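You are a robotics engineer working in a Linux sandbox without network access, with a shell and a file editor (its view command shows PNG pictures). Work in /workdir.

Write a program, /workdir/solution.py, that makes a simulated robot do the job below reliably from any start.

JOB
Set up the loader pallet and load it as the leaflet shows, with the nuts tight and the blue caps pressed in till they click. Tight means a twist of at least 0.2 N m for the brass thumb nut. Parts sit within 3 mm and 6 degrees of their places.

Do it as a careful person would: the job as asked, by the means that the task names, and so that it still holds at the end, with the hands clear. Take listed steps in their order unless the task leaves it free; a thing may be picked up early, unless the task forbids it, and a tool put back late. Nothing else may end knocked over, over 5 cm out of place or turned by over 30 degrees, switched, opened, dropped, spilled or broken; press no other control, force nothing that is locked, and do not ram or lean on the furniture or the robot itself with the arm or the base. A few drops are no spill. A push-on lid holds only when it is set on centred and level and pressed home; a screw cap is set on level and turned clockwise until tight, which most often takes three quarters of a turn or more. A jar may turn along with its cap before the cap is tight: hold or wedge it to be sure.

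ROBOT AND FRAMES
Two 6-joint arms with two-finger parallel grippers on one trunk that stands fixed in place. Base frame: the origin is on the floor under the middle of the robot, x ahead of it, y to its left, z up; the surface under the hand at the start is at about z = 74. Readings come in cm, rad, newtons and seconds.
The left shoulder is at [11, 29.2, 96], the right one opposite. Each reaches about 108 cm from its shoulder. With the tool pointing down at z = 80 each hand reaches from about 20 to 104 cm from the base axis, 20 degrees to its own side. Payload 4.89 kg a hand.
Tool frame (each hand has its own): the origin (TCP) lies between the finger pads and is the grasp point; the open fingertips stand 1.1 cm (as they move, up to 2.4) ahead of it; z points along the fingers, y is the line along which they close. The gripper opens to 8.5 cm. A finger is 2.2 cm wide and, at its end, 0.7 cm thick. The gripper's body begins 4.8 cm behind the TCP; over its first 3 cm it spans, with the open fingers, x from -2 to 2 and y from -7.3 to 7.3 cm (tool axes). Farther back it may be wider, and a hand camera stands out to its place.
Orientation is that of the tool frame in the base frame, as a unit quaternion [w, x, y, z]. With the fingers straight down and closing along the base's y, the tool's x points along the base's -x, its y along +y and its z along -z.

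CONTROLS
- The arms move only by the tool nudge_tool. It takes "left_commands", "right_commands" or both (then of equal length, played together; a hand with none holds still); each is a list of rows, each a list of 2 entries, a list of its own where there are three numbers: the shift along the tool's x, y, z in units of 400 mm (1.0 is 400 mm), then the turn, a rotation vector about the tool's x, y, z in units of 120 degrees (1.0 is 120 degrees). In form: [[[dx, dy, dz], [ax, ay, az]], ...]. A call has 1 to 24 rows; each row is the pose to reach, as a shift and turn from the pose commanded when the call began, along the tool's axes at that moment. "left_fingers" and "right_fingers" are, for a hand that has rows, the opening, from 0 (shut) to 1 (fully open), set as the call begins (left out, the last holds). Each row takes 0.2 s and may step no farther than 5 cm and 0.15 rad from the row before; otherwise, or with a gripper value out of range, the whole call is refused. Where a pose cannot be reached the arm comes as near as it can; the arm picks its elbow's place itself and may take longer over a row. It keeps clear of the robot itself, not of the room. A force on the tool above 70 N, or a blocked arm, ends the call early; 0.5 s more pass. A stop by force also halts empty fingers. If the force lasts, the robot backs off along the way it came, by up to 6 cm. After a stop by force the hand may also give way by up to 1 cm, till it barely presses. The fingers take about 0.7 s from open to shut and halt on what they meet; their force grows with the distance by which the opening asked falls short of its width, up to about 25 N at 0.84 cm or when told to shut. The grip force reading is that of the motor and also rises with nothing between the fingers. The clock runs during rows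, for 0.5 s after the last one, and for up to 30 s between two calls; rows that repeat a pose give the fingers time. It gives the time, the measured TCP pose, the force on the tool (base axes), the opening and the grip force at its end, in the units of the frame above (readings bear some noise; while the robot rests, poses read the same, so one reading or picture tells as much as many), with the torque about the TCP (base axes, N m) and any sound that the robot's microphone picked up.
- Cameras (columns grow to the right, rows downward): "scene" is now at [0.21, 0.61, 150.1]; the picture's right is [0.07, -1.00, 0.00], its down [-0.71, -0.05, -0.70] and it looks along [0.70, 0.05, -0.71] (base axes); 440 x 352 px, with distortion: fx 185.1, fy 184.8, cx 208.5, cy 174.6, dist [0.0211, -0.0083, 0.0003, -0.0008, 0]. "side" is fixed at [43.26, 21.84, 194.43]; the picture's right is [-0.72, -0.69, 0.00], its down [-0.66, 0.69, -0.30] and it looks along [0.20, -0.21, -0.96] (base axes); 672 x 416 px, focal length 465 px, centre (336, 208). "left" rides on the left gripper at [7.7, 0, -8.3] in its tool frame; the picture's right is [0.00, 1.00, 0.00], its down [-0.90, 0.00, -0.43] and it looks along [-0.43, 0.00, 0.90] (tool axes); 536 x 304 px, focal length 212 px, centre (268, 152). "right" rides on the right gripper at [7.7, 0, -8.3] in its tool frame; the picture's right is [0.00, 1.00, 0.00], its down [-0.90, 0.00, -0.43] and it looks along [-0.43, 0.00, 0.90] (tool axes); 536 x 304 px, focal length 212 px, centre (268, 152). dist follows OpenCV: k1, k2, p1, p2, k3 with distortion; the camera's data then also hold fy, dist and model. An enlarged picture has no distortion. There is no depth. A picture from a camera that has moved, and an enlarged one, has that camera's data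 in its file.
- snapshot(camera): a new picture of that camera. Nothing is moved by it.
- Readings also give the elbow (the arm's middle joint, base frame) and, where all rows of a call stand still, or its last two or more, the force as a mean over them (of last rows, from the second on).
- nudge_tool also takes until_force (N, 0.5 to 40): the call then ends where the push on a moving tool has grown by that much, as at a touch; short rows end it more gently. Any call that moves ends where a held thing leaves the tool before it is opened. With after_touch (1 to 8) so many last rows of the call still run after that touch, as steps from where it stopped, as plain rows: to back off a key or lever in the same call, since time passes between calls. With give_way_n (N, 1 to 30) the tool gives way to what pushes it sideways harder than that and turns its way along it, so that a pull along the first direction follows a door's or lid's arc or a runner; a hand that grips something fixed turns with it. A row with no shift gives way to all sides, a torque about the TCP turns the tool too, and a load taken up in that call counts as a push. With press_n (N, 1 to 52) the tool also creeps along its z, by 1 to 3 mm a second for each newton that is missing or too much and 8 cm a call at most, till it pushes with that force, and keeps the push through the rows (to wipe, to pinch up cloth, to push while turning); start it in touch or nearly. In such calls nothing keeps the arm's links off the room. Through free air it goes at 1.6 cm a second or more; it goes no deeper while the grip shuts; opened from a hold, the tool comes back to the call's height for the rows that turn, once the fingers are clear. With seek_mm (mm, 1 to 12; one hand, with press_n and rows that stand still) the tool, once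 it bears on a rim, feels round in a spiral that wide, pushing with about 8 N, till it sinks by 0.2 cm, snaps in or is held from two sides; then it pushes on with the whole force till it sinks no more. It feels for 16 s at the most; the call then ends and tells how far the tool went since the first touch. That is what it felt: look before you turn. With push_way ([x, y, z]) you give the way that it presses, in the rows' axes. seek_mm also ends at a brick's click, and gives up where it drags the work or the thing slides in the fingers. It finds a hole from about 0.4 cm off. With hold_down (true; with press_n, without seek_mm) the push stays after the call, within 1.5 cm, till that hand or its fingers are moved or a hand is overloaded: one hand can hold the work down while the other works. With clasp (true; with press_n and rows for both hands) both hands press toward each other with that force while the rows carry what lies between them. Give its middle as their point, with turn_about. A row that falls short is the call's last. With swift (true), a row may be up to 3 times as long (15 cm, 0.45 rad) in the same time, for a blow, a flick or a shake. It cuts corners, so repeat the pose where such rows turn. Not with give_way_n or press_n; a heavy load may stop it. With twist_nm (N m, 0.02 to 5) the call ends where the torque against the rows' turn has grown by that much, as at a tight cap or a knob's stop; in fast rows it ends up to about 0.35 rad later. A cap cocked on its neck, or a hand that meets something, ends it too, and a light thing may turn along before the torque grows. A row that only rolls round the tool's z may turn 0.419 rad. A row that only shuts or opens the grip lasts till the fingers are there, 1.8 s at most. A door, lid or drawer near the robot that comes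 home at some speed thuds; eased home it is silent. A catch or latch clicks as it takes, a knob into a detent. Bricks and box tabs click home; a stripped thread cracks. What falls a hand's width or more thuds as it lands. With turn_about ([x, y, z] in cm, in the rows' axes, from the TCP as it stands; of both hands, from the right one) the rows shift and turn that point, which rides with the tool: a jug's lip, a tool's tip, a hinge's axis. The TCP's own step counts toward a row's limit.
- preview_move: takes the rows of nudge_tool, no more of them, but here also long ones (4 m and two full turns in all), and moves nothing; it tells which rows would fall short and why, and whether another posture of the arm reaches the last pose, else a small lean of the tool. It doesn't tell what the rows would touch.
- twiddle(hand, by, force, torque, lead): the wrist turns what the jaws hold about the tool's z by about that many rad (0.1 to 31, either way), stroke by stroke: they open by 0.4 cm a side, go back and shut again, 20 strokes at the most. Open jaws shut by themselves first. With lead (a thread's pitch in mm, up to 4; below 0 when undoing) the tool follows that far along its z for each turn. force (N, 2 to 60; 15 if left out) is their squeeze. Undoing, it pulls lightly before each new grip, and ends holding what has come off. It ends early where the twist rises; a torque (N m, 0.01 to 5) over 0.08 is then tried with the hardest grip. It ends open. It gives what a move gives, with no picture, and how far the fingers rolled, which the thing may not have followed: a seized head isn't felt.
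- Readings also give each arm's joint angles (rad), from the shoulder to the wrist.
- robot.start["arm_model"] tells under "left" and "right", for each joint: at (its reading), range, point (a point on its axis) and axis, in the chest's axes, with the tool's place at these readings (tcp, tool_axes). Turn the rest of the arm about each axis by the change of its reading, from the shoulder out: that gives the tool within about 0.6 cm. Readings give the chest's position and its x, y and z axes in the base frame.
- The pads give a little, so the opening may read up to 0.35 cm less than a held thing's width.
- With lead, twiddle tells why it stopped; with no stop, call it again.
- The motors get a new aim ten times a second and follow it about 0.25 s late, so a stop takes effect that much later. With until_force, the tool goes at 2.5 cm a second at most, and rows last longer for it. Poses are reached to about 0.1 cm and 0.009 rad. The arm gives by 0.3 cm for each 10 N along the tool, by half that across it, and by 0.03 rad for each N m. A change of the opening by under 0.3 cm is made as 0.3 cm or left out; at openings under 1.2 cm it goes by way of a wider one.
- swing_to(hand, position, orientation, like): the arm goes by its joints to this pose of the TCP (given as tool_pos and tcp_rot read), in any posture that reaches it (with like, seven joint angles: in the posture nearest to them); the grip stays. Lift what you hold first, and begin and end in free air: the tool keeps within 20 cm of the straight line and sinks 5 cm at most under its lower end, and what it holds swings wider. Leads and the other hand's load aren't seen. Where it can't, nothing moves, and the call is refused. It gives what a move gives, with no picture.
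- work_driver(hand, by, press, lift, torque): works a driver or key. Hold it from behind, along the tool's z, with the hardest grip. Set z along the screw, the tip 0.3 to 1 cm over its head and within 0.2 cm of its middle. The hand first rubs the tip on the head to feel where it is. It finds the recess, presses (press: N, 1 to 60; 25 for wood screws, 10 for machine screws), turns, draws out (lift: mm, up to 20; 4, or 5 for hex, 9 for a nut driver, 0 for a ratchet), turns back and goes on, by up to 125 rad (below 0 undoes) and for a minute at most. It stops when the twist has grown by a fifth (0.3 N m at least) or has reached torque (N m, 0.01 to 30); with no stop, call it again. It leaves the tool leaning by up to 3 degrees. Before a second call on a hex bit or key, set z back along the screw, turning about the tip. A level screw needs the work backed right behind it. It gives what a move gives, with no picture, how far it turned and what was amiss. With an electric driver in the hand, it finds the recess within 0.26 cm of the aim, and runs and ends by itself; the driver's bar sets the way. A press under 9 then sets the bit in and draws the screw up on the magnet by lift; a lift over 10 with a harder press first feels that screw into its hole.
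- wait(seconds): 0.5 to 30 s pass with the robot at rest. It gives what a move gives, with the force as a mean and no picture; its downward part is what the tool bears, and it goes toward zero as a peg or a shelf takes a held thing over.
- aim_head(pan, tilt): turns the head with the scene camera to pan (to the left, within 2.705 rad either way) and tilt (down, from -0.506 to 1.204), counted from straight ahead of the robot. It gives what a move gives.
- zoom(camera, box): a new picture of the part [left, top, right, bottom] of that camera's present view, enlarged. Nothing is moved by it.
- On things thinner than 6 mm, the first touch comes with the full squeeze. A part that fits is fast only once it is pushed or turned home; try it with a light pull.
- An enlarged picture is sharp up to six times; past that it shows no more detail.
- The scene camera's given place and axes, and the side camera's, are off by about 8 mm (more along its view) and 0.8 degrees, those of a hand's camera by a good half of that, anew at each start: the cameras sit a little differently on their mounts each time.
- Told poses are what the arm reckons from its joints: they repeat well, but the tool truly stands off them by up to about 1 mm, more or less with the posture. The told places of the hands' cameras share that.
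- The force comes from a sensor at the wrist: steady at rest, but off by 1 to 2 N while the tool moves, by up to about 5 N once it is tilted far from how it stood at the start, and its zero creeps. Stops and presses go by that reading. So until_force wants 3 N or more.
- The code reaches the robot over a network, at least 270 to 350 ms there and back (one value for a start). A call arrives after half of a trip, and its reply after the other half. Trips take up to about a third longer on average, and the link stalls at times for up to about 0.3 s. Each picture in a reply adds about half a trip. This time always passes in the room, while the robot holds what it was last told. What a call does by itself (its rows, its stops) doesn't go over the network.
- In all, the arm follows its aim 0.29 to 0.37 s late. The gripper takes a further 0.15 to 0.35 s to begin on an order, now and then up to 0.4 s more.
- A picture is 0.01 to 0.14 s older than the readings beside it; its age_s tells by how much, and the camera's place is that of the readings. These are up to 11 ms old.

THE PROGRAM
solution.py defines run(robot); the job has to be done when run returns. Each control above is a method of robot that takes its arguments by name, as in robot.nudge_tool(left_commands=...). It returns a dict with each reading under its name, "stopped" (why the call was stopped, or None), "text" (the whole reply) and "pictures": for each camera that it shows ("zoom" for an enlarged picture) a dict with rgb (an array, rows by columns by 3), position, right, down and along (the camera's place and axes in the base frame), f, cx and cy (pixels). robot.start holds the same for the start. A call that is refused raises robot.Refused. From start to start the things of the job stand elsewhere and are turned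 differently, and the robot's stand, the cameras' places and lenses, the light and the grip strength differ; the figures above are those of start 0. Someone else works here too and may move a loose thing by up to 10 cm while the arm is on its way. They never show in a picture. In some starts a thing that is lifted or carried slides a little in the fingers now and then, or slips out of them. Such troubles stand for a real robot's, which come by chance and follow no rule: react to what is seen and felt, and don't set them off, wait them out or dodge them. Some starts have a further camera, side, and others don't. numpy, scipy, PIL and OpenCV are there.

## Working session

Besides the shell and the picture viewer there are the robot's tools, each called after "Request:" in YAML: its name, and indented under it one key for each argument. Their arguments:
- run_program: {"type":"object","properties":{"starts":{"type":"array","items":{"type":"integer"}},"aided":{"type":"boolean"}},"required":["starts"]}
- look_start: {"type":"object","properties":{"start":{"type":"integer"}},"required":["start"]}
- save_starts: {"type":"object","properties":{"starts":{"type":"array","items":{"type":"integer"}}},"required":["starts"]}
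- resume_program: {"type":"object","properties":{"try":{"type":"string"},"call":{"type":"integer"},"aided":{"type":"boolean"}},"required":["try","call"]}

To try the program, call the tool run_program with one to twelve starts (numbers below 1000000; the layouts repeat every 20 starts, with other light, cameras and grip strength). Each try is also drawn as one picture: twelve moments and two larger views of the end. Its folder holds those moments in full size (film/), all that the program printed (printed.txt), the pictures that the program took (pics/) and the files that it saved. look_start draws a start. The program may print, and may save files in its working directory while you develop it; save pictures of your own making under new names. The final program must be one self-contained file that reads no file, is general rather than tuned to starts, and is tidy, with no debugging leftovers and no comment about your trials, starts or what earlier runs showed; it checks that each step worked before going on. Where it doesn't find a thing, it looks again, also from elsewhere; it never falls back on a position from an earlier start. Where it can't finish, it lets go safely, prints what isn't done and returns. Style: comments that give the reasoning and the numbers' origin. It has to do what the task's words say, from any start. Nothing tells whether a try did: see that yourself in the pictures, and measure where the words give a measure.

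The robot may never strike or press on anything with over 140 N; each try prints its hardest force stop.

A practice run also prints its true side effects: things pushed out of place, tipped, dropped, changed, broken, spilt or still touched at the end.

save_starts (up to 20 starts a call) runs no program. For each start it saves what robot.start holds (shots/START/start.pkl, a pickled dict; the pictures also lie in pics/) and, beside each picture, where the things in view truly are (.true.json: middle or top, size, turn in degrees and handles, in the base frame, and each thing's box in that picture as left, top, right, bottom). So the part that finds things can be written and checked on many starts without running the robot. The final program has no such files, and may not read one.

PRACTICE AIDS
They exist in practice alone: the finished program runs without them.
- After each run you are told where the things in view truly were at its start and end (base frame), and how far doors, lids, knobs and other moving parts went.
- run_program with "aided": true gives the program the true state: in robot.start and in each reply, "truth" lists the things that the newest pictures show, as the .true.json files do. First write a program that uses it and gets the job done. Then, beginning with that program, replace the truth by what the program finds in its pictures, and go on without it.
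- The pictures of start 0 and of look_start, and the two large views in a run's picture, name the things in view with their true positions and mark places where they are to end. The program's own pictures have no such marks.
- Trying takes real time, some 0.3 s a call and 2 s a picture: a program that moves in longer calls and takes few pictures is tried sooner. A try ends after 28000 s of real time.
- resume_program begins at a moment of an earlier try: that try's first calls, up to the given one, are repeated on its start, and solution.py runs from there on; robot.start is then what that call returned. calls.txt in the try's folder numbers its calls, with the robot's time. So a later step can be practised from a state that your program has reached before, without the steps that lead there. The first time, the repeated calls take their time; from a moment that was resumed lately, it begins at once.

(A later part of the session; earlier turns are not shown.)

```bash
cd /workdir; cat src/g_rig.py
```

```text
# ----------------------------------------------- getting about and looking

class Rig:
    """Both arms over the bench.  One works at a time, while the other waits at its side."""

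    def __init__(self, robot):
        self.robot = robot
        self.arms = [Arm(robot, 'left'), Arm(robot, 'right')]
        self.bench = None

    def parking(self, arm):
        return frame((42, 56 * arm.side, 108)) @ DOWN

    def park(self, arm):
        if length(arm.aim[:3, 3] - self.parking(arm)[:3, 3]) > 1:
            self.travel(arm, self.parking(arm))

    def aloft(self, arm, pose, opening, extra=0.0):
        """The pose, raised till the fingers and their load clear all parts."""
        lowest = apply(pose, np.vstack([lattice(*box.T) for box in hand_boxes(opening)]))[:, 2].min()
        if arm.held:
            lowest = min(lowest, apply(pose @ arm.hold, arm.held.shape.skin)[:, 2].min())
        return arm.drawn_in(raised(pose, max(0, self.bench.ceiling() + extra - lowest)))

    def travel(self, arm, goal, opening=None):
        """Up, across and down to a pose; round the front of the leaflet and the bin if need be."""
        for other in self.arms:
            if other is not arm and length(goal[:3, 3] - self.parking(arm)[:3, 3]) > 1:
                self.park(other)
        width = max(arm.opening, opening or 0)
        furniture = np.vstack([thing.points for thing in self.bench.furniture])

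        def gaps(poses):
            gap = arm.clearance(poses, width, furniture, 1.5)
            if arm.held:
                box = [(arm.held.shape.low, arm.held.shape.high)]
                gap = np.minimum(gap, box_clearance(poses @ arm.hold, box, furniture, 1.5))
            return gap

        ends = [self.aloft(arm, pose, width) for pose in (arm.aim, goal)]
        wanted = min(2.0, gaps(np.array(ends)).min() - 0.1)
        front = -self.bench.pallet.pose[:3, 1]
        detours = lattice([0, 8, 18], [0, 8, 18], [0, 8, 20])
        best, best_gap = None, -np.inf
        for out, back, extra in sorted(detours, key=lambda d: d[0] + d[1] + 2 * d[2]):
            vias = [self.aloft(arm, frame(away * front) @ end, width, extra) for away, end in zip((out, back), ends)]
            across = arm.drawn_in(np.concatenate([straight(ends[0], vias[0])[:None if out + extra else 0],
                                                  arm.sweep(*vias),
                                                  straight(vias[1], ends[1])[:None if back + extra else 0]]))
            gap = gaps(across).min() if np.all(np.abs(arm.posture(across)[1]) < ROLL_LIMIT + 0.1) else -9
            if gap > best_gap:
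                best, best_gap = across, gap
            if gap >= wanted:
                break
        if best_gap < min(wanted, 0.3):
            raise Trouble(f'no free way for the {arm.name} arm')
        # The arm lags 0.3 s, so each corner is held for a row lest it be cut.
        rise = [*straight(arm.aim, ends[0], 3.5), ends[0]] if ends[0][2, 3] > arm.aim[2, 3] + 0.2 else []
        fall = [ends[1], *straight(ends[1], goal, 3.0)] if ends[1][2, 3] > goal[2, 3] + 0.2 else []
        if not arm.follow(np.array([*rise, *best, *fall]), opening):
            arm.glide(goal)

    def viewpoint(self, arm, target, distance, roll=None, slant=0.0):
        """A pose from which the arm's camera sees the target, and its cost.

        The target lies 0.24 rad above the line of sight, amid the part of the
        picture that the fingers leave free.
        """
        yaws, tilts = lattice(span(np.pi, np.pi / 12)[1:], np.radians([-22, -11, 0, 11, 22, 34])).T
        poses = spin(yaws) @ lean(tilts)
        poses[:, :3, 3] = target - spot(poses @ CAMERA_MOUNT, distance * unit(np.array([0, -0.24, 1])))
        poses = poses[arm.reaches(poses) & (poses[:, 2, 3] > self.bench.ceiling() + 2.5)]
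        if not len(poses):
            return None, np.inf
        furniture = np.vstack([thing.points for thing in self.bench.furniture])
        spare, rolls, _, _ = arm.posture(poses)
        slants = np.arccos(unit((poses @ CAMERA_MOUNT)[:, :3, 3] - target)[:, 2])
        turning = 0.1 * np.abs(rolls - arm.posture(arm.aim)[1]) if roll is None else np.abs(rolls - roll)
        costs = np.abs(slants - slant) + turning + 0.1 * np.maximum(2 - spare, 0)
        costs[arm.clearance(poses, FULL_OPENING, furniture, 2.0) < 2.4] = np.inf
        return poses[costs.argmin()], costs.min()

    def nearer_arm(self, point):
        return self.arms[0 if point[1] > 0 else 1]

    def find_bench(self):
        """Clears the head camera's view, and finds the pallet and the furniture in it."""
        for arm in self.arms:
            # The hands start above everything on the table.
            high = raised(arm.aim, max(0, 108 - arm.aim[2, 3]))
            arm.follow(np.concatenate([straight(arm.aim, high), arm.sweep(high, self.parking(arm))]), FULL_OPENING)
        width, height = self.robot.start['pictures']['scene']['rgb'].shape[1::-1]
        for pan, tilt, zoom in ((0, 0.76, 1.6), (0.2, 0.85, 1.3), (-0.2, 0.7, 1.3)):
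            self.robot.aim_head(pan=pan, tilt=tilt)
            box = np.outer([1 - 1 / zoom, 1 + 1 / zoom], [width / 2, height / 2]).ravel().astype(int).tolist()
            view = View(self.robot.zoom(camera='scene', box=box)['pictures']['zoom'])
            pallet = find_pallet(view)
            if pallet is not None:
                self.bench = Bench(pallet, find_furniture(view, pallet))
                return
        raise Trouble('the pallet is not to be seen')

    def calibration_views(self, arm, shift):
        """Views from all round the pallet's end.  Each arm takes the far one, which it can circle more freely."""
        end = self.bench.at(-arm.side * STUD_X + 1, 0, 2)
        views = []
        for roll, slant in ((0, 0.5), (1.2, 0.0), (2.6, 0.4), (-1.0, 0.2), (-2.4, 0.0)):
            pose, cost = self.viewpoint(arm, end, 23 + 8 * shift, roll + shift, slant)
            if np.isfinite(cost):
                self.travel(arm, pose, FULL_OPENING)
                views += [arm.view(end, 2)] + ([arm.view()] if abs(roll) > 2 or not roll else [])
        middle = self.bench.at(arm.side * 3, 0, 2)
        pose, cost = self.viewpoint(arm, middle, 26 + 8 * shift)
        if np.isfinite(cost):
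            self.travel(arm, pose, FULL_OPENING)
            views += [arm.view(middle, 1.3)]
        return views

    def calibrate(self, arm):
        """Calibrates a hand's camera; gives the pallet's pose and the views."""
        for shift in (0, 0.5, -0.3):
            views = self.calibration_views(arm, shift)
            pallet, score = calibrate(arm, views, self.bench.pallet.pose)
            if score > 0.58:    # a right fit gives 0.66 or more
                return pallet, views
        raise Trouble(f'the {arm.name} camera does not show the pallet clearly')

    def look(self, target, arm=None, distance=36, roll=None, slant=0.0):
        """Surveys the table round a point: one wide picture, and one enlarged for the small parts."""
        first = arm or self.nearer_arm(target)
        for arm in sorted(self.arms, key=lambda other: other is not first):
            pose, cost = self.viewpoint(arm, target, distance, roll, slant)
            if np.isfinite(cost):
                self.travel(arm, pose, FULL_OPENING)
                for zoom in (1, 2):
                    Survey(arm.view(target, zoom), self.bench).update()
                return

    def survey_spots(self, arm, shift=0.0):
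        """Points that cover an arm's half of the table; an enlarged picture takes in 45 by 26 cm."""
        spots = np.array([(0, 12), (23, 12), (46, 12), (46, -12), (23, -12)]) + (shift, 0.5 * shift)
        return [self.bench.at(*(-arm.side * point), 0) for point in spots]

    def prepare(self):
        """Finds the bench, calibrates both hand cameras on the pallet and maps the parts."""
        self.find_bench()
        for arm in self.arms:
            pallet, views = self.calibrate(arm)
            if arm is self.arms[0]:
                # The head camera is a centimetre or two off, for the furniture as for the pallet.
                shift = frame(pallet[:3, 3] - self.bench.pallet.pose[:3, 3])
                wide = [view for view in views if view.focal < 1.1 * min(other.focal for other in views)]
                self.bench = Bench(pallet, [Thing(thing.kind, locate(thing.kind, wide, shift @ thing.pose, 3.5, 0.5, 0.1), True)
                                            for thing in self.bench.furniture])
            for target in self.survey_spots(arm):
                self.look(target, arm)
```

```bash
cd /workdir; cat src/h_job.py; cat dev/tail.py dev/x_skip.py dev/mk.sh
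```

```text
# --------------------------------------------------------------------- job

PITCH = 0.125         # of the studs, M8
NUT_PERCH = 0.7       # a nut rests this high over the plate before it is turned
TIGHT = 0.2           # N m, from the job
TOUCH = 4.0           # N; the reading wanders by up to 2 N in a move
SEATED = 0.25         # a part that ends higher than this stands on something


class Job(Rig):
    def __init__(self, robot):
        super().__init__(robot)
        self.sites, self.planner = [], None
        self.hints = []       # points round which something has changed
        self.searches = 0

    # ---- seeing a part in the fingers and at its site

    def check_grip(self, arm):
        """Raises Trouble if the fingers have lost their part."""
        if arm.held and abs(arm.opening - GRIPS[arm.held.kind][0]) > 0.35:
            self.hints.append(arm.load.middle * [1, 1, 0] + TABLE_Z * UP)
            kind, arm.held = arm.held.kind, None
            raise Trouble(f'a {kind} has left the fingers')

    def see_hold(self, arm, view):
        """Fits how the part lies in the fingers; it may have slid or swung between the pads."""
        shape, pivot = arm.held.shape, invert(arm.hold)[:3, 3]

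        def fitted(start, spread, reach):
            return varied(start, fit([view], shape, lambda x: [invert(arm.mount) @ varied(start, x, pivot)], spread, reach), pivot)

        def score(hold):
            return view.score(shape, view.tool @ hold)[0]

        steady = fitted(arm.hold, [0.3, 0.1, FIXED, FIXED, FIXED, 0.1 if arm.held.kind == 'plate' else FIXED], 0.3)
        loose = fitted(arm.hold, [0.5, 0.1, 0.5, 0.03, 0.1, 0.1 if arm.held.kind == 'plate' else FIXED], 0.5)
        self.debug_hold(arm, view, steady, loose, score(arm.hold), score(steady), score(loose))
        arm.hold = loose if arm.held.kind == 'plate' or score(loose) > score(steady) + 0.1 else steady

    def unhidden(self, view, site):
        """The view without the parts that stand round a site or hang over it."""
        around = [thing for thing in self.bench.things if thing.kind not in ('plate', 'spacer')
                  and length(thing.pose[:2, 3] - site.pose[:2, 3]) > 1]
        return view.without(around + ([view.arm.load] if view.arm.held else []))

    def see_site(self, view, site):
        """Where a site is in this view.  Part and mark share the camera's errors, so these cancel."""
        view, mark = self.unhidden(view, site), site.mark
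        turn = 0.005 if mark.shape.radius > 5 else FIXED
        pose = refine([view], mark.shape, mark.pose, [0.15, 0.15, FIXED, FIXED, FIXED, turn], 0.3)
        self.debug_site(view, site, pose)
        if view.score(mark.shape, pose)[0] < 0.4:
            return site.pose
        return pose @ invert(mark.pose) @ site.pose

    def see_placed(self, view, site):
        """The pose of the part that sits at a site, or None."""
        view, shape = self.unhidden(view, site), SHAPES[site.kind]
        pose = settle([view], site.kind, site.pose)
        error = invert(site.pose) @ pose
        self.debug_placed(view, site, pose)
        if view.score(shape, pose)[0] > 0.3 and length(error[:3, 3]) < 0.45 and length(turn_of(error)) < 0.1:
            return pose
        return None

    # ---- taking and letting go

    def hover(self, stance):
        """Goes over a stance, high enough for the camera to see past the fingers and their load."""
        arm, target = stance.arm, stance.target
        height = 8 if not arm.held else (target.depth if isinstance(target, Site) else 0) + 3.5
        opening = None if arm.held else stance.opening
        self.travel(arm, self.aloft(arm, raised(stance.tool, height), opening or arm.opening), opening)
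        self.check_grip(arm)

    def is_over(self, stance):
        """Whether the hand can go straight down to the stance."""
        arm = stance.arm
        above = arm.drawn_in(raised(stance.tool, arm.aim[2, 3] - stance.tool[2, 3]))
        return length(above[:3, 3] - arm.aim[:3, 3]) < 1.5 and length(turn_of(above @ invert(arm.aim))) < 0.12

    def pick(self, take):
        arm, thing = take.arm, take.target
        for _ in range(3):
            self.hover(take)
            thing.quality = 0    # this view comes last and is the nearest
            seen = Survey(arm.view(), self.bench).update()
            self.debug_pick(take, seen)
            if thing not in self.bench.things:
                self.hints.append(thing.pose[:3, 3])
                return
            take = self.planner.stance(arm, take.hold, thing)
            if not take:
                return
            if self.is_over(take):
                break
        else:
            raise Trouble(f'a {thing.kind} does not show where it stands')
        thing.failures += 1
        if arm.opening < take.opening - 0.3 or arm.opening > take.opening + 0.3:
            arm.grip(take.opening)
        if arm.feel(take.tool, TOUCH, 0.5):
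            self.hints.append(thing.pose[:3, 3])
            raise Trouble(f'the fingers met something on their way to a {thing.kind}')
        arm.grip(0)
        if abs(arm.opening - GRIPS[thing.kind][0]) > 0.3:
            arm.grip(take.opening)
            self.hints.append(thing.pose[:3, 3])
            raise Trouble(f'the fingers missed a {thing.kind}')
        thing.failures -= 1
        self.bench.things.remove(thing)
        arm.held, arm.hold = thing, take.hold.copy()
        arm.hold[[0, 2], 3] = (invert(arm.pose) @ take.pose)[[0, 2], 3]    # along y the pads centre it
        arm.rise(3)
        self.check_grip(arm)

    def let_go(self, arm, opening):
        thing, thing.pose = arm.held, arm.load.pose
        arm.grip(opening)
        arm.held = None
        self.bench.things.append(thing)
        return thing

    def set_aside(self, arm, sites):
        """Puts the held part down on a free spot; if it is due next, where a hand can take it on to its site."""
        thing, own = arm.held, Stance(0, arm, hold=arm.hold)
        put = self.planner.first([site for site in sites if site.kind == thing.kind])
        place = ((put and self.planner.free_spot(thing, [own, put], put.pose[:3, 3]))
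                 or self.planner.free_spot(thing, [own], thing.pose[:3, 3]) or thing)
        stance = self.planner.stance(arm, arm.hold, place)
        if stance:
            self.hover(stance)
            view = arm.view()
            self.see_hold(arm, view)
            Survey(view, self.bench).update()
            stance = self.planner.stance(arm, arm.hold, place)
        if not stance:
            raise Trouble(f'no room to put down a {thing.kind}')
        if not self.is_over(stance):
            self.hover(stance)
        if not arm.feel(raised(stance.tool, 1), TOUCH, 0.5):
            arm.feel(raised(stance.tool, -0.2), TOUCH, 0.2)
        self.check_grip(arm)
        if arm.load.pose[2, 3] > place.pose[2, 3] + 0.6:
            self.bench.surface[self.bench.ground.cells(place.points)] = OTHER
            raise Trouble(f'something is in the way under a {thing.kind}')
        if thing.kind == 'plate':
            self.hints.append(thing.pose[:3, 3])    # it may have hidden something
        self.let_go(arm, stance.opening).shifted = True
        arm.rise(3)

    # ---- fitting

    def insert(self, arm, site, pose):
        """Lowers the held part into its site; tells whether it has gone in."""
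        def gap():
            self.check_grip(arm)
            return arm.load.pose[2, 3] - pose[2, 3] - perch

        perch = {'nut': NUT_PERCH, 'cap': 0.11}.get(site.kind, 0)   # a cap stands proud till it is pressed
        goal = pose @ invert(arm.hold)
        if not arm.feel(raised(goal, site.depth + 0.5), TOUCH, 0.5):
            arm.feel(raised(goal, perch - 0.15), TOUCH + 1, 0.2)
        # A nut on the stud's rim is hardly higher than one on its middle, so it always feels round.
        if site.kind == 'nut' or SEATED < gap() < site.depth + 0.3:
            arm.press(8, seek_mm=3 if site.kind == 'nut' else 4)
            if gap() > SEATED:
                arm.feel(raised(arm.aim, -gap() - 0.15), TOUCH + 1, 0.2)
        self.debug_insert(arm, site, gap())
        return gap() < SEATED + (0.1 if site.kind == 'nut' else 0)

    def holds_fast(self, arm):
        """A light pull, less than a hub weighs."""
        start = arm.pose
        arm.glide(start)
        before = arm.force[2]
        arm.glide(raised(start, 0.22))
        fast = arm.force[2] < before - 2.5
        self.debug_pull(arm, before)
        arm.glide(start)
        return fast

    def click_in(self, arm):
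        """A cap clicks at about 19 N."""
        for force in (28, 42):
            arm.press(force, 8)
            if 'snap' in arm.heard or 'click' in arm.heard:
                return True
        return self.holds_fast(arm)

    def screw(self, arm, axis, angle, step, **options):
        """Turns the hand clockwise about an upright axis, sinking with the thread; gives the angle gone."""
        start, before = arm.aim, arm.posture(arm.pose)[1]
        angles = np.linspace(0, angle, int(np.ceil(abs(angle) / step)) + 1)[1:]
        rows = frame(axis - np.outer(np.maximum(angles, 0) * PITCH / (2 * np.pi), UP)) @ spin(-angles) @ frame(-axis) @ start
        for part in np.array_split(rows, (len(rows) - 1) // ROWS + 1):
            stopped = arm.send(part, **options)['stopped']
            if stopped:
                break
        return before - arm.posture(arm.pose)[1], stopped

    def start_nut(self, arm):
        """The first stroke, which takes the thread; tells whether it did."""
        self.screw(arm, arm.load.pose[:3, 3], FIRST_STROKE, ROW_TURN)
        return self.holds_fast(arm)

    def tighten(self, arm, site):
        """Spins a started nut down stroke by stroke, then measures the twist in small steps."""
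        opening, end = GRIPS['nut'][0] + 1.0, ROLL_LIMIT - 0.15
        axis, hold = arm.load.pose[:3, 3], ideal_hold('nut', 0)
        nut = self.let_go(arm, opening)
        nut.placed, site.thing = True, nut
        for _ in range(14):
            upright = frame(axis) @ spin(yaw_of(arm.aim @ DOWN)) @ invert(hold)
            arm.glide(upright)
            self.screw(arm, axis, arm.posture(upright)[1] - end, ROW_ROLL)
            zero = arm.twist
            arm.grip(0)
            if abs(arm.opening - GRIPS['nut'][0]) > 0.3:
                arm.grip(opening)
                return False
            near = axis[2] - site.pose[2, 3] < 0.2
            gone, stopped = self.screw(arm, axis, 2 * end - 0.4, ROW_ROLL / (2 if near else 1), twist_nm=0.12)
            axis = axis - gone * PITCH / (2 * np.pi) * UP
            twists = [0]
            while stopped and len(twists) < 16 and max(twists) < 1.5 * TIGHT:
                self.screw(arm, axis, 0.04, 0.04)
                twists.append(arm.twist - zero)
            self.debug_twist(axis, site, gone, twists)
            arm.grip(opening)
            if max(twists) > 1.2 * TIGHT:
                return True
        return False

    def place(self, put):
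        arm, site = put.arm, put.target
        site.failures += 1
        for _ in range(3):
            self.hover(put)
            view = arm.view(np.vstack([arm.load.points, Thing(site.kind, site.pose).points]), 4)
            self.see_hold(arm, view)
            put = self.planner.stance(arm, arm.hold, site)
            if not put:
                return
            if self.is_over(put):
                break
        else:
            raise Trouble(f'a {site.kind} keeps moving in the fingers')
        pose, arm.heard = self.see_site(view, site) @ invert(site.pose) @ put.pose, ''
        if not self.insert(arm, site, pose):
            raise Trouble(f'a {site.kind} did not go in')
        if site.kind == 'cap' and not self.click_in(arm):
            raise Trouble('a cap did not click')
        if site.kind == 'nut':
            if not self.start_nut(arm):
                raise Trouble('a nut did not take the thread')
            if not self.tighten(arm, site):
                print('a nut is not tight')
        else:
            site.thing = self.let_go(arm, put.opening)
        site.thing.placed, site.thing.pose = True, site.pose
        arm.rise(3)
        self.travel(arm, self.aloft(arm, raised(put.tool, 8), arm.opening))
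        pose = self.see_placed(arm.view(site.thing.points, 3), site)
        if pose is None:
            print(f'a {site.kind} does not show at its site')
        elif site.kind == 'hub':
            # The hub has 2 mm of play in its pocket, and its cap has to follow.
            for cap in self.sites:
                if cap.kind == 'cap' and cap.mark.collides(site.thing):
                    cap.pose, cap.mark.pose = pose @ invert(cap.mark.pose) @ cap.pose, pose

    # ---- the order of work

    def search(self, kind):
        """Looks for a part from other places, then under the plates."""
        self.searches += 1
        if self.searches > 6:
            raise Stuck(f'a {kind} is not to be found')
        plates = [plate for plate in self.bench.loose('plate') if not plate.shifted]
        if plates and self.searches > 1:
            # Small parts are laid out on the left, so the plate there is the likelier one.
            take = self.planner.first([max(plates, key=lambda plate: plate.pose[1, 3])])
            if take:
                return self.pick(take)
        for arm in self.arms:
            for target in self.survey_spots(arm, 9 * (-1) ** self.searches):
                self.look(target, arm, 30, slant=0.1 * self.searches)
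                if self.bench.loose(kind):
                    return

    def step(self, sites):
        """One thing to do for these sites, which are all of the kind that is due."""
        kind, planner = sites[0].kind, self.planner
        for arm in self.arms:
            self.check_grip(arm)
            if arm.held:
                put = cheapest(planner.stance(arm, arm.hold, site) for site in sites if arm.held.kind == kind)
                return self.place(put) if put else self.set_aside(arm, sites)
        if self.hints:
            return self.look(self.hints.pop(), distance=30)
        things = self.bench.loose(kind)
        if not things:
            return self.search(kind)
        plan = planner.direct(things, sites)
        take = plan[0] if plan else planner.first(things)
        if not plan and not (take and planner.first(sites, [take.target])):
            take = planner.culprit(sites if take else things)
        if not take:
            raise Stuck(f'no {kind} can be brought to its site')
        self.pick(take)

    def work(self):
        self.sites, self.planner = lay_out(self.bench.pallet.pose), Planner(self.bench, self.arms)
        troubles = 0
        for _ in range(150):
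            waiting = [site for site in self.sites if not site.thing]
            if not waiting:
                return
            try:
                self.step([site for site in waiting if site.kind == waiting[0].kind])
            except Trouble as trouble:
                print(trouble)
                troubles += 1
                if troubles > 16:
                    raise Stuck('too many troubles')


def run(robot):
    job = Job(robot)
    try:
        job.prepare()
        job.work()
    except (Trouble, Stuck, robot.Refused) as reason:
        print('gave up:', reason)
    for arm in job.arms:
        job.park(arm)
    print('not done:', [site.kind for site in job.sites if not site.thing])


# ======== development hooks ========
import pickle as _pk, sys as _sys, time as _time, traceback as _tb
_n = [0]
_oi = View.__init__
def _vi(self, picture, arm=None):
    _oi(self, picture, arm)
    f = _sys._getframe(1)
    while f.f_code.co_name in ('view', '<listcomp>'): f = f.f_back
    self.tag = '%03d_%s' % (_n[0], f.f_code.co_name); _n[0] += 1
    d = dict(picture); d['png'] = cv2.imencode('.png', d.pop('rgb'))[1]
    if arm: d.update(arm=arm.name, pose=arm.pose, opening=arm.opening, mount=arm.mount, held=arm.held and arm.held.kind, hold=arm.hold)
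    _pk.dump(d, open('v%s.pkl' % self.tag, 'wb'))
View.__init__ = _vi
_log = open('moves.txt', 'w')
_os = Arm.send
def _send(self, poses, opening=None, **o):
    r = _os(self, poses, opening, **o)
    f = _sys._getframe(1); names = []
    while f and len(names) < 3 and f.f_code.co_name != 'run': names.append(f.f_code.co_name); f = f.f_back
    _log.write('%.1f %s %s rows %d op %s %s -> %s err %s roll %.2f F %s Mz %.2f w %.2f %s %s\n' % (r['t'], self.name[0], '<'.join(names), len(poses), opening, o or '', np.round(self.pose[:3, 3], 2).tolist(), np.round(self.pose[:3, 3] - poses[-1][:3, 3], 2).tolist(), self.posture(self.pose)[1], self.force.tolist(), self.twist, self.opening, (r['stopped'] or '')[:140], ' | '.join(l[:200] for l in r['text'].split('\n') if not l.startswith(('left', 'right', 't:', 'chest', 'head ', 'stopped')))))
    _log.flush(); _t[0] = r['t']
    return r
_t = [0]
Arm.send = _send
np.set_printoptions(suppress=True, precision=2, linewidth=200)
def _say(*a):
    _log.write('   # ' + ' '.join(str(x) for x in a) + '\n'); _log.flush()
def _d6(a, b, pivot=(0, 0, 0)):
    return np.r_[spot(b, pivot) - spot(a, pivot), np.degrees(turn_of(b @ invert(a)))].round(2)
def _dh(self, arm, view, steady, loose, *sc):
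    pv = invert(arm.hold)[:3, 3]
    _say('HOLD', view.tag, arm.held.kind, 'steady', _d6(arm.hold, steady, pv), 'loose', _d6(arm.hold, loose, pv), np.round(sc, 2))
Job.debug_hold = _dh
Job.debug_site = lambda self, view, site, pose: _say('SITE', view.tag, site.mark.kind, _d6(site.mark.pose, pose, spot(invert(site.mark.pose), site.pose[:3, 3])), np.round(view.score(site.mark.shape, pose), 2))
Job.debug_placed = lambda self, view, site, pose: _say('PLACED', view.tag, site.kind, _d6(site.pose, pose), np.round(view.score(SHAPES[site.kind], pose), 2))
Job.debug_pick = lambda self, take, seen: _say('PICK', take.target.kind, take.arm.name, 'cost %.2f' % take.cost, take.target.pose[:3, 3], 'shift', take.target.pose[:3, 3] - take.pose[:3, 3], 'seen', take.target in seen, 'kept', take.target in self.bench.things, ''.join(sorted(t.kind[0] for t in self.bench.loose())))
Job.debug_insert = lambda self, arm, site, gap: _say('INSERT', site.kind, 'gap %.2f' % gap, 'F', arm.force)
Job.debug_pull = lambda self, arm, before: _say('PULL', before, arm.force)
Job.debug_twist = lambda self, axis, site, gone, tw: _say('TWIST', 'h %.2f gone %.2f' % (axis[2] - site.pose[2, 3], gone), np.round(tw, 2))
_print = print
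def print(*a):
    _print('%.0f' % _t[0], *a); _say('PRINT', *a)
_ostep = Job.step
def _step(self, sites):
    st = dict(pallet=self.bench.pallet.pose, furniture=[(t.kind, t.pose) for t in self.bench.furniture], surface=self.bench.surface,
              things=[(t.kind, t.pose, t.placed, t.quality) for t in self.bench.things], mounts=[a.mount for a in self.arms])
    _pk.dump(st, open('state%03d.pk' % _n[0], 'wb'))
    _say('STEP', sites[0].kind, 'view', _n[0], 'cpu %.0f' % _time.process_time())
    return _ostep(self, sites)
Job.step = _step
_orun = run
def run(robot):
    try: _orun(robot)
    except Exception: _print(_tb.format_exc()[-900:])
_drops = {}
_ocg = Job.check_grip
def _cg(self, arm):
    kind = arm.held and arm.held.kind
    try: _ocg(self, arm)
    except Trouble:
        _drops.setdefault(kind, []).append(self.hints[-1]); raise
Job.check_grip = _cg
_osearch = Job.search
def _search(self, kind):
    if not _drops.get(kind): return _osearch(self, kind)
    p = _drops[kind].pop()
    print('LOST', kind, p.round(1))
    for roll, slant in ((-1.5, 0.3), (1.5, 0.3)):
        self.look(p, distance=30, roll=roll, slant=slant)
    if self.bench.loose(kind): return
    if kind in ('spacer', 'plate'): raise Stuck('lost')
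    site = next(s for s in self.sites if not s.thing)
    site.thing = True
    if kind == 'hub':
        for c in self.sites:
            if c.kind == 'cap' and length(c.pose[:2, 3] - site.pose[:2, 3]) < 1: c.thing = True
Job.search = _search
#!/bin/bash
cd /workdir; cat src/[a-z]_*.py > main.py
if [ "$1" = final ]; then cp main.py solution.py; else cat main.py dev/tail.py $1 > solution.py; fi
python3 -m py_compile solution.py
```

View /workdir/start0/pics/000_side.png

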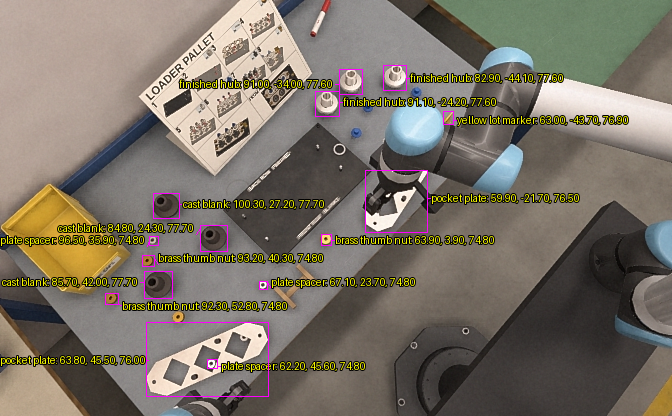

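```bash
cd /workdir; cat dev/lib.py dev/show.py dev/stats.py; ls runs | tail -30; ls dev dev/snap
```

```text
import pickle,glob,time,json,os,sys
exec(open('/workdir/main.py').read())
from PIL import Image
np.set_printoptions(suppress=True,precision=2,linewidth=220)
class FakeRobot:
    def __init__(s,n): s.start=pickle.load(open(f'/workdir/shots/{n%20}/start.pkl','rb'))
def load(f,arms):
    d=pickle.load(open(f,'rb')); d['rgb']=cv2.imdecode(d['png'],1); arm=None
    if 'arm' in d:
        arm=arms[d['arm']=='right']; arm.pose=d['pose']; arm.opening=d['opening']
    v=View(d,arm); v.d=d; v.tag=os.path.basename(f)[1:-4]; return v
def overlay(v,items,scale=1,rot=True):
    im=cv2.resize(v.image.clip(0,255).astype(np.uint8),None,fx=scale,fy=scale,interpolation=cv2.INTER_CUBIC)
    for k,(kind,pose,*col) in enumerate(items):
        rel=v.relative(pose); p,d,_=v.edges(SHAPES[kind],rel)
        for x,y in (v.pixels(apply(rel,p))*scale).astype(int): im[y,x]=col[0] if col else (0,255,0)
    return np.ascontiguousarray(im[::-1,::-1] if rot and v.arm else im)
def mont(ims,cols,out='/tmp/a.png',labels=None):
    H=max(i.shape[0] for i in ims); W=max(i.shape[1] for i in ims); m=np.zeros((H*((len(ims)-1)//cols+1),W*cols,3),np.uint8)
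    for k,i in enumerate(ims):
        y,x=k//cols*H,k%cols*W; m[y:y+i.shape[0],x:x+i.shape[1]]=i
        if labels: cv2.putText(m,str(labels[k]),(x+3,y+12),0,0.42,(255,0,255))
    Image.fromarray(m).save(out)
def truth(s): return json.load(open(f'/workdir/shots/{s%20}/pics/000_scene.true.json'))['things']
KIND={'cast blank':'blank','finished hub':'hub','pocket plate':'plate','brass thumb nut':'nut','yellow lot marker':'marker','plate spacer':'spacer'}
def dataset(d):
    s=int(d.split('start')[1].strip('/')); r=FakeRobot(s); A=[Arm(r,'left'),Arm(r,'right')]
    vs=[load(f,A) for f in sorted(glob.glob(f'/workdir/runs/{d}/v*.pkl'))]
    c=pickle.load(open(f'/workdir/runs/{d}/cal.pk','rb'))
    for a,(m,P) in zip(A,c): a.mount=m; a.pallet=P
    return s,A,vs
SETS='012_start0 013_start1 013_start2 013_start5 013_start6 013_start7 013_start8 013_start9 013_start11 013_start12 013_start13 012_start15 013_start16 013_start19'.split()
def mapimg(B,T=(),scale=1.6):
    im=np.array([(40,40,40),(150,160,170),(200,140,60),(200,60,60)],np.uint8)[B.surface]
    im=cv2.resize(im,None,fx=scale,fy=scale,interpolation=cv2.INTER_NEAREST)
    C=dict(plate=(255,255,255),spacer=(0,255,255),nut=(255,255,0),cap=(0,0,255),hub=(0,255,0),blank=(255,0,255),marker=(255,128,0))
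    for t in [B.pallet]+B.furniture+B.things:
        for x,y in ((t.points[:,:2]-B.ground.low)/B.ground.step*scale).astype(int):
            if 0<=y<im.shape[0] and 0<=x<im.shape[1]: im[y,x]=C.get(t.kind,(0,0,0))
    return np.ascontiguousarray(im.transpose(1,0,2)[::-1,::-1])
def bench_of(d):
    s=int(d.split('start')[1].strip('/')); r=FakeRobot(s); A=[Arm(r,'left'),Arm(r,'right')]
    c=pickle.load(open(f'/workdir/runs/{d}/cal.pk','rb'))
    B=Bench(c[0][1],[Thing(k,p,True) for k,p in pickle.load(open(f'/workdir/runs/{d}/furn.pk','rb'))])
    M,B.surface=pickle.load(open(f'/workdir/runs/{d}/map.pk','rb')); B.things=[Thing(k,p,False,q) for k,p,q in M]
    return s,A,B
from lib import *
d=sys.argv[1]; pat=sys.argv[2]; cols=int(sys.argv[3]) if len(sys.argv)>3 else 4
s=int(d.split('start')[1].strip('/')); r=FakeRobot(s); A=[Arm(r,'left'),Arm(r,'right')]
import re
vs=[load(f,A) for f in sorted(glob.glob(f'/workdir/runs/{d}/v*.pkl')) if re.search(pat,os.path.basename(f))]
mont([overlay(v,[]) for v in vs],cols,labels=[v.tag for v in vs])
import sys,re,glob,numpy as np
np.set_printoptions(suppress=True,precision=2,linewidth=200)
R={}
for d in sum([glob.glob('/workdir/runs/'+a+'*') for a in sys.argv[1:]],[]):
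    for l in open(d+'/moves.txt'):
        if not l.startswith('   #'): continue
        w=l.split(); arr=[np.array(a.split(),float) for a in re.findall(r'\[([^\]]*)\]',l) if not re.search('[a-z]',a)]
        if w[1]=='HOLD': R.setdefault(('HOLD',w[3]),[]).append(np.r_[arr[0][[0,1,5]],arr[1],arr[2]])
        if w[1]=='SITE': R.setdefault(('SITE',w[3]+w[4][:1].strip('[')),[]).append(np.r_[arr[0][[0,1,5]],arr[1]])
        if w[1]=='PLACED': R.setdefault(('PLACED',w[3]),[]).append(np.r_[arr[0],arr[1]])
        if w[1]=='INSERT': R.setdefault(('INSERT',w[2]),[]).append([float(w[4])])
        if w[1]=='TWIST' and len(arr[0])>1: R.setdefault(('TWIST',''),[]).append([float(w[3]),arr[0].max(),len(arr[0])])
for k in sorted(R):
    a=np.array(R[k]); print(k,len(a)); 
    for n,q in (('lo',2),('med',50),('hi',98)): print('  ',n.ljust(3),np.percentile(a,q,axis=0))
007_start3
008_start3
009_start3
010_start3
011_start3
012_start0
012_start15
013_start1
013_start11
013_start12
013_start13
013_start16
013_start19
013_start2
013_start5
013_start6
013_start7
013_start8
013_start9
014_start3
015_start20
015_start21
015_start24
015_start27
015_start28
015_start30
015_start34
015_start36
015_start37
015_start38
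dev:
ba1.py
base.py
base2.py
geo.py
lathe.py
lib.py
mk.sh
mont.py
par.sh
prof.py
prof2.py
prof3.py
rect.py
show.py
snap
stats.py
sv.py
t1.py
t10.py
t11.py
t2.py
t3.py
t4.py
t5.py
t6.py
t7.py
t8.py
t9.py
tail.py
x_skip.py

dev/snap:
015
```

```bash
cd /workdir; for d in runs/014* runs/015*; do echo "== $d"; grep -a "PRINT" $d/moves.txt | cut -c1-110 | head -14; done
```

```text
== runs/014_start3
   # PRINT the fingers missed a spacer
   # PRINT the left arm was stopped: stopped in row 5 (left hand): the held thing left the tool; the commanded
   # PRINT a spacer has left the fingers
   # PRINT the left arm was stopped: stopped in row 5 (left hand): the held thing left the tool; the commanded
   # PRINT a nut has left the fingers
   # PRINT gave up: too many troubles
   # PRINT not done: ['nut', 'hub', 'hub', 'hub', 'cap', 'cap', 'cap', 'blank', 'blank', 'blank', 'marker']
== runs/015_start20
   # PRINT the left arm was stopped: stopped in row 5 (left hand): the held thing left the tool; the commanded
   # PRINT a nut has left the fingers
   # PRINT a nut did not take the thread
   # PRINT a nut did not take the thread
   # PRINT a nut did not take the thread
   # PRINT a nut did not take the thread
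   # PRINT a nut did not take the thread
   # PRINT a nut did not take the thread
   # PRINT a nut did not take the thread
   # PRINT a nut did not take the thread
   # PRINT a nut did not take the thread
   # PRINT a nut did not take the thread
   # PRINT a nut did not take the thread
   # PRINT a nut did not take the thread
== runs/015_start21
   # PRINT the right arm was stopped: stopped in row 9 (right hand): the held thing left the tool; the command
   # PRINT a plate has left the fingers
   # PRINT a plate did not go in
   # PRINT the left arm was stopped: stopped in row 11 (left hand): the held thing left the tool; the commande
   # PRINT a nut has left the fingers
   # PRINT the left arm was stopped: stopped in row 3 (left hand): the held thing left the tool; the commanded
   # PRINT a blank has left the fingers
   # PRINT the left arm was stopped: stopped in row 4 (left hand): the held thing left the tool; the commanded
   # PRINT a blank has left the fingers
   # PRINT something is in the way under a blank
   # PRINT something is in the way under a blank
   # PRINT something is in the way under a blank
   # PRINT something is in the way under a blank
   # PRINT something is in the way under a blank
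== runs/015_start24
   # PRINT not done: []
== runs/015_start27
   # PRINT not done: []
== runs/015_start28
   # PRINT a hub does not show at its site
   # PRINT not done: []
== runs/015_start30
   # PRINT not done: []
== runs/015_start34
   # PRINT not done: []
== runs/015_start36
   # PRINT the fingers met something on their way to a cap
   # PRINT a marker did not go in
   # PRINT a marker did not go in
   # PRINT a marker did not go in
   # PRINT a marker did not go in
   # PRINT a marker did not go in
   # PRINT not done: []
== runs/015_start37
   # PRINT the left arm was stopped: stopped in row 3 (left hand): the held thing left the tool; the commanded
   # PRINT a nut has left the fingers
   # PRINT not done: []
== runs/015_start38
   # PRINT the left arm was stopped: stopped in row 5 (left hand): the held thing left the tool; the commanded
   # PRINT a nut has left the fingers
   # PRINT not done: []
```

```bash
cd /workdir; for d in runs/014* runs/015*; do grep -a -n -B4 "left the fingers" $d/moves.txt | grep -a -v "^--" | cut -c1-260 | grep -a -v "# " | sed "s|^|${d:5} |" | tail -8; done | head -70
```

```text
014_start3 45-186.6 l follow<travel<hover rows 5 op None  -> [68.49, 9.64, 85.7] err [0.06, -0.13, -0.02] roll -0.24 F [0.7, 1.1, -1.4] Mz 0.01 w 0.00 stopped in row 5 (left hand): the held thing left the tool; the commanded pose is now the measured one heard: thud
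014_start3 383-832.1 l follow<travel<hover rows 15 op None  -> [55.87, 23.74, 85.82] err [-12.42, 41.54, -0.01] roll -0.53 F [-0.1, 0.6, -0.7] Mz -0.04 w 0.00 stopped in row 5 (left hand): the held thing left the tool; the commanded pose is now the measured one heard: th
015_start20 155-384.8 l follow<travel<hover rows 10 op None  -> [78.28, 36.42, 86.0] err [-5.13, 21.63, 0.09] roll -0.30 F [-0.5, -0.6, 0.1] Mz 0.01 w 0.00 stopped in row 5 (left hand): the held thing left the tool; the commanded pose is now the measured one 
015_start20 570-1172.7 l follow<travel<hover rows 22 op None  -> [91.17, 49.31, 85.93] err [19.83, 76.38, 0.02] roll 0.24 F [0.0, 0.4, 0.2] Mz -0.04 w 0.00 stopped in row 4 (left hand): the held thing left the tool; the commanded pose is now the measured one 
015_start21 123-342.1 r follow<travel<hover rows 18 op None  -> [64.04, -5.98, 85.78] err [-3.25, 2.1, 0.02] roll 1.55 F [0.3, 0.9, 1.0] Mz 0.01 w 0.00 stopped in row 9 (right hand): the held thing left the tool; the commanded pose is now the measured one 
015_start21 235-561.7 l follow<travel<hover rows 11 op None  -> [64.54, 9.73, 85.89] err [-0.08, -0.06, 0.03] roll 0.56 F [0.1, 0.6, -0.2] Mz 0.01 w 0.00 stopped in row 11 (left hand): the held thing left the tool; the commanded pose is now the measured one 
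015_start21 379-840.4 l grip<pick<step rows 2 op 0  -> [60.43, 44.58, 80.96] err [0.01, -0.0, 0.03] roll 0.14 F [-0.5, 1.6, 0.1] Mz 0.03 w 3.28  
015_start21 380-842.5 l follow<rise<pick rows 3 op None  -> [60.45, 44.59, 83.9] err [0.03, 0.01, -0.03] roll 0.14 F [0.1, 0.6, -0.9] Mz -0.01 w 0.00 stopped in row 3 (left hand): the held thing left the tool; the commanded pose is now the measured one 
015_start21 406-886.9 l follow<travel<hover rows 6 op None  -> [59.89, 33.03, 89.95] err [-8.77, -1.91, 0.04] roll 0.23 F [-0.3, 0.5, -0.4] Mz -0.03 w 0.00 stopped in row 4 (left hand): the held thing left the tool; the commanded pose is now the measured one 
015_start37 138-361.4 l grip<pick<step rows 2 op 0  -> [63.06, 39.0, 76.78] err [0.03, -0.01, -0.05] roll 1.13 F [-0.3, 0.4, 0.0] Mz 0.01 w 2.70  
015_start37 139-363.0 l follow<rise<pick rows 3 op None  -> [63.12, 39.02, 79.82] err [0.09, 0.01, -0.01] roll 1.13 F [-0.6, -0.3, -0.4] Mz -0.01 w 0.00 stopped in row 3 (left hand): the held thing left the tool; the commanded pose is now the measured one 
015_start38 140-352.1 l follow<travel<hover rows 10 op None  -> [59.61, 34.68, 85.84] err [-8.78, 19.82, -0.02] roll 1.03 F [0.2, 0.5, -0.2] Mz -0.02 w 0.00 stopped in row 5 (left hand): the held thing left the tool; the commanded pose is now the measured one 
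```

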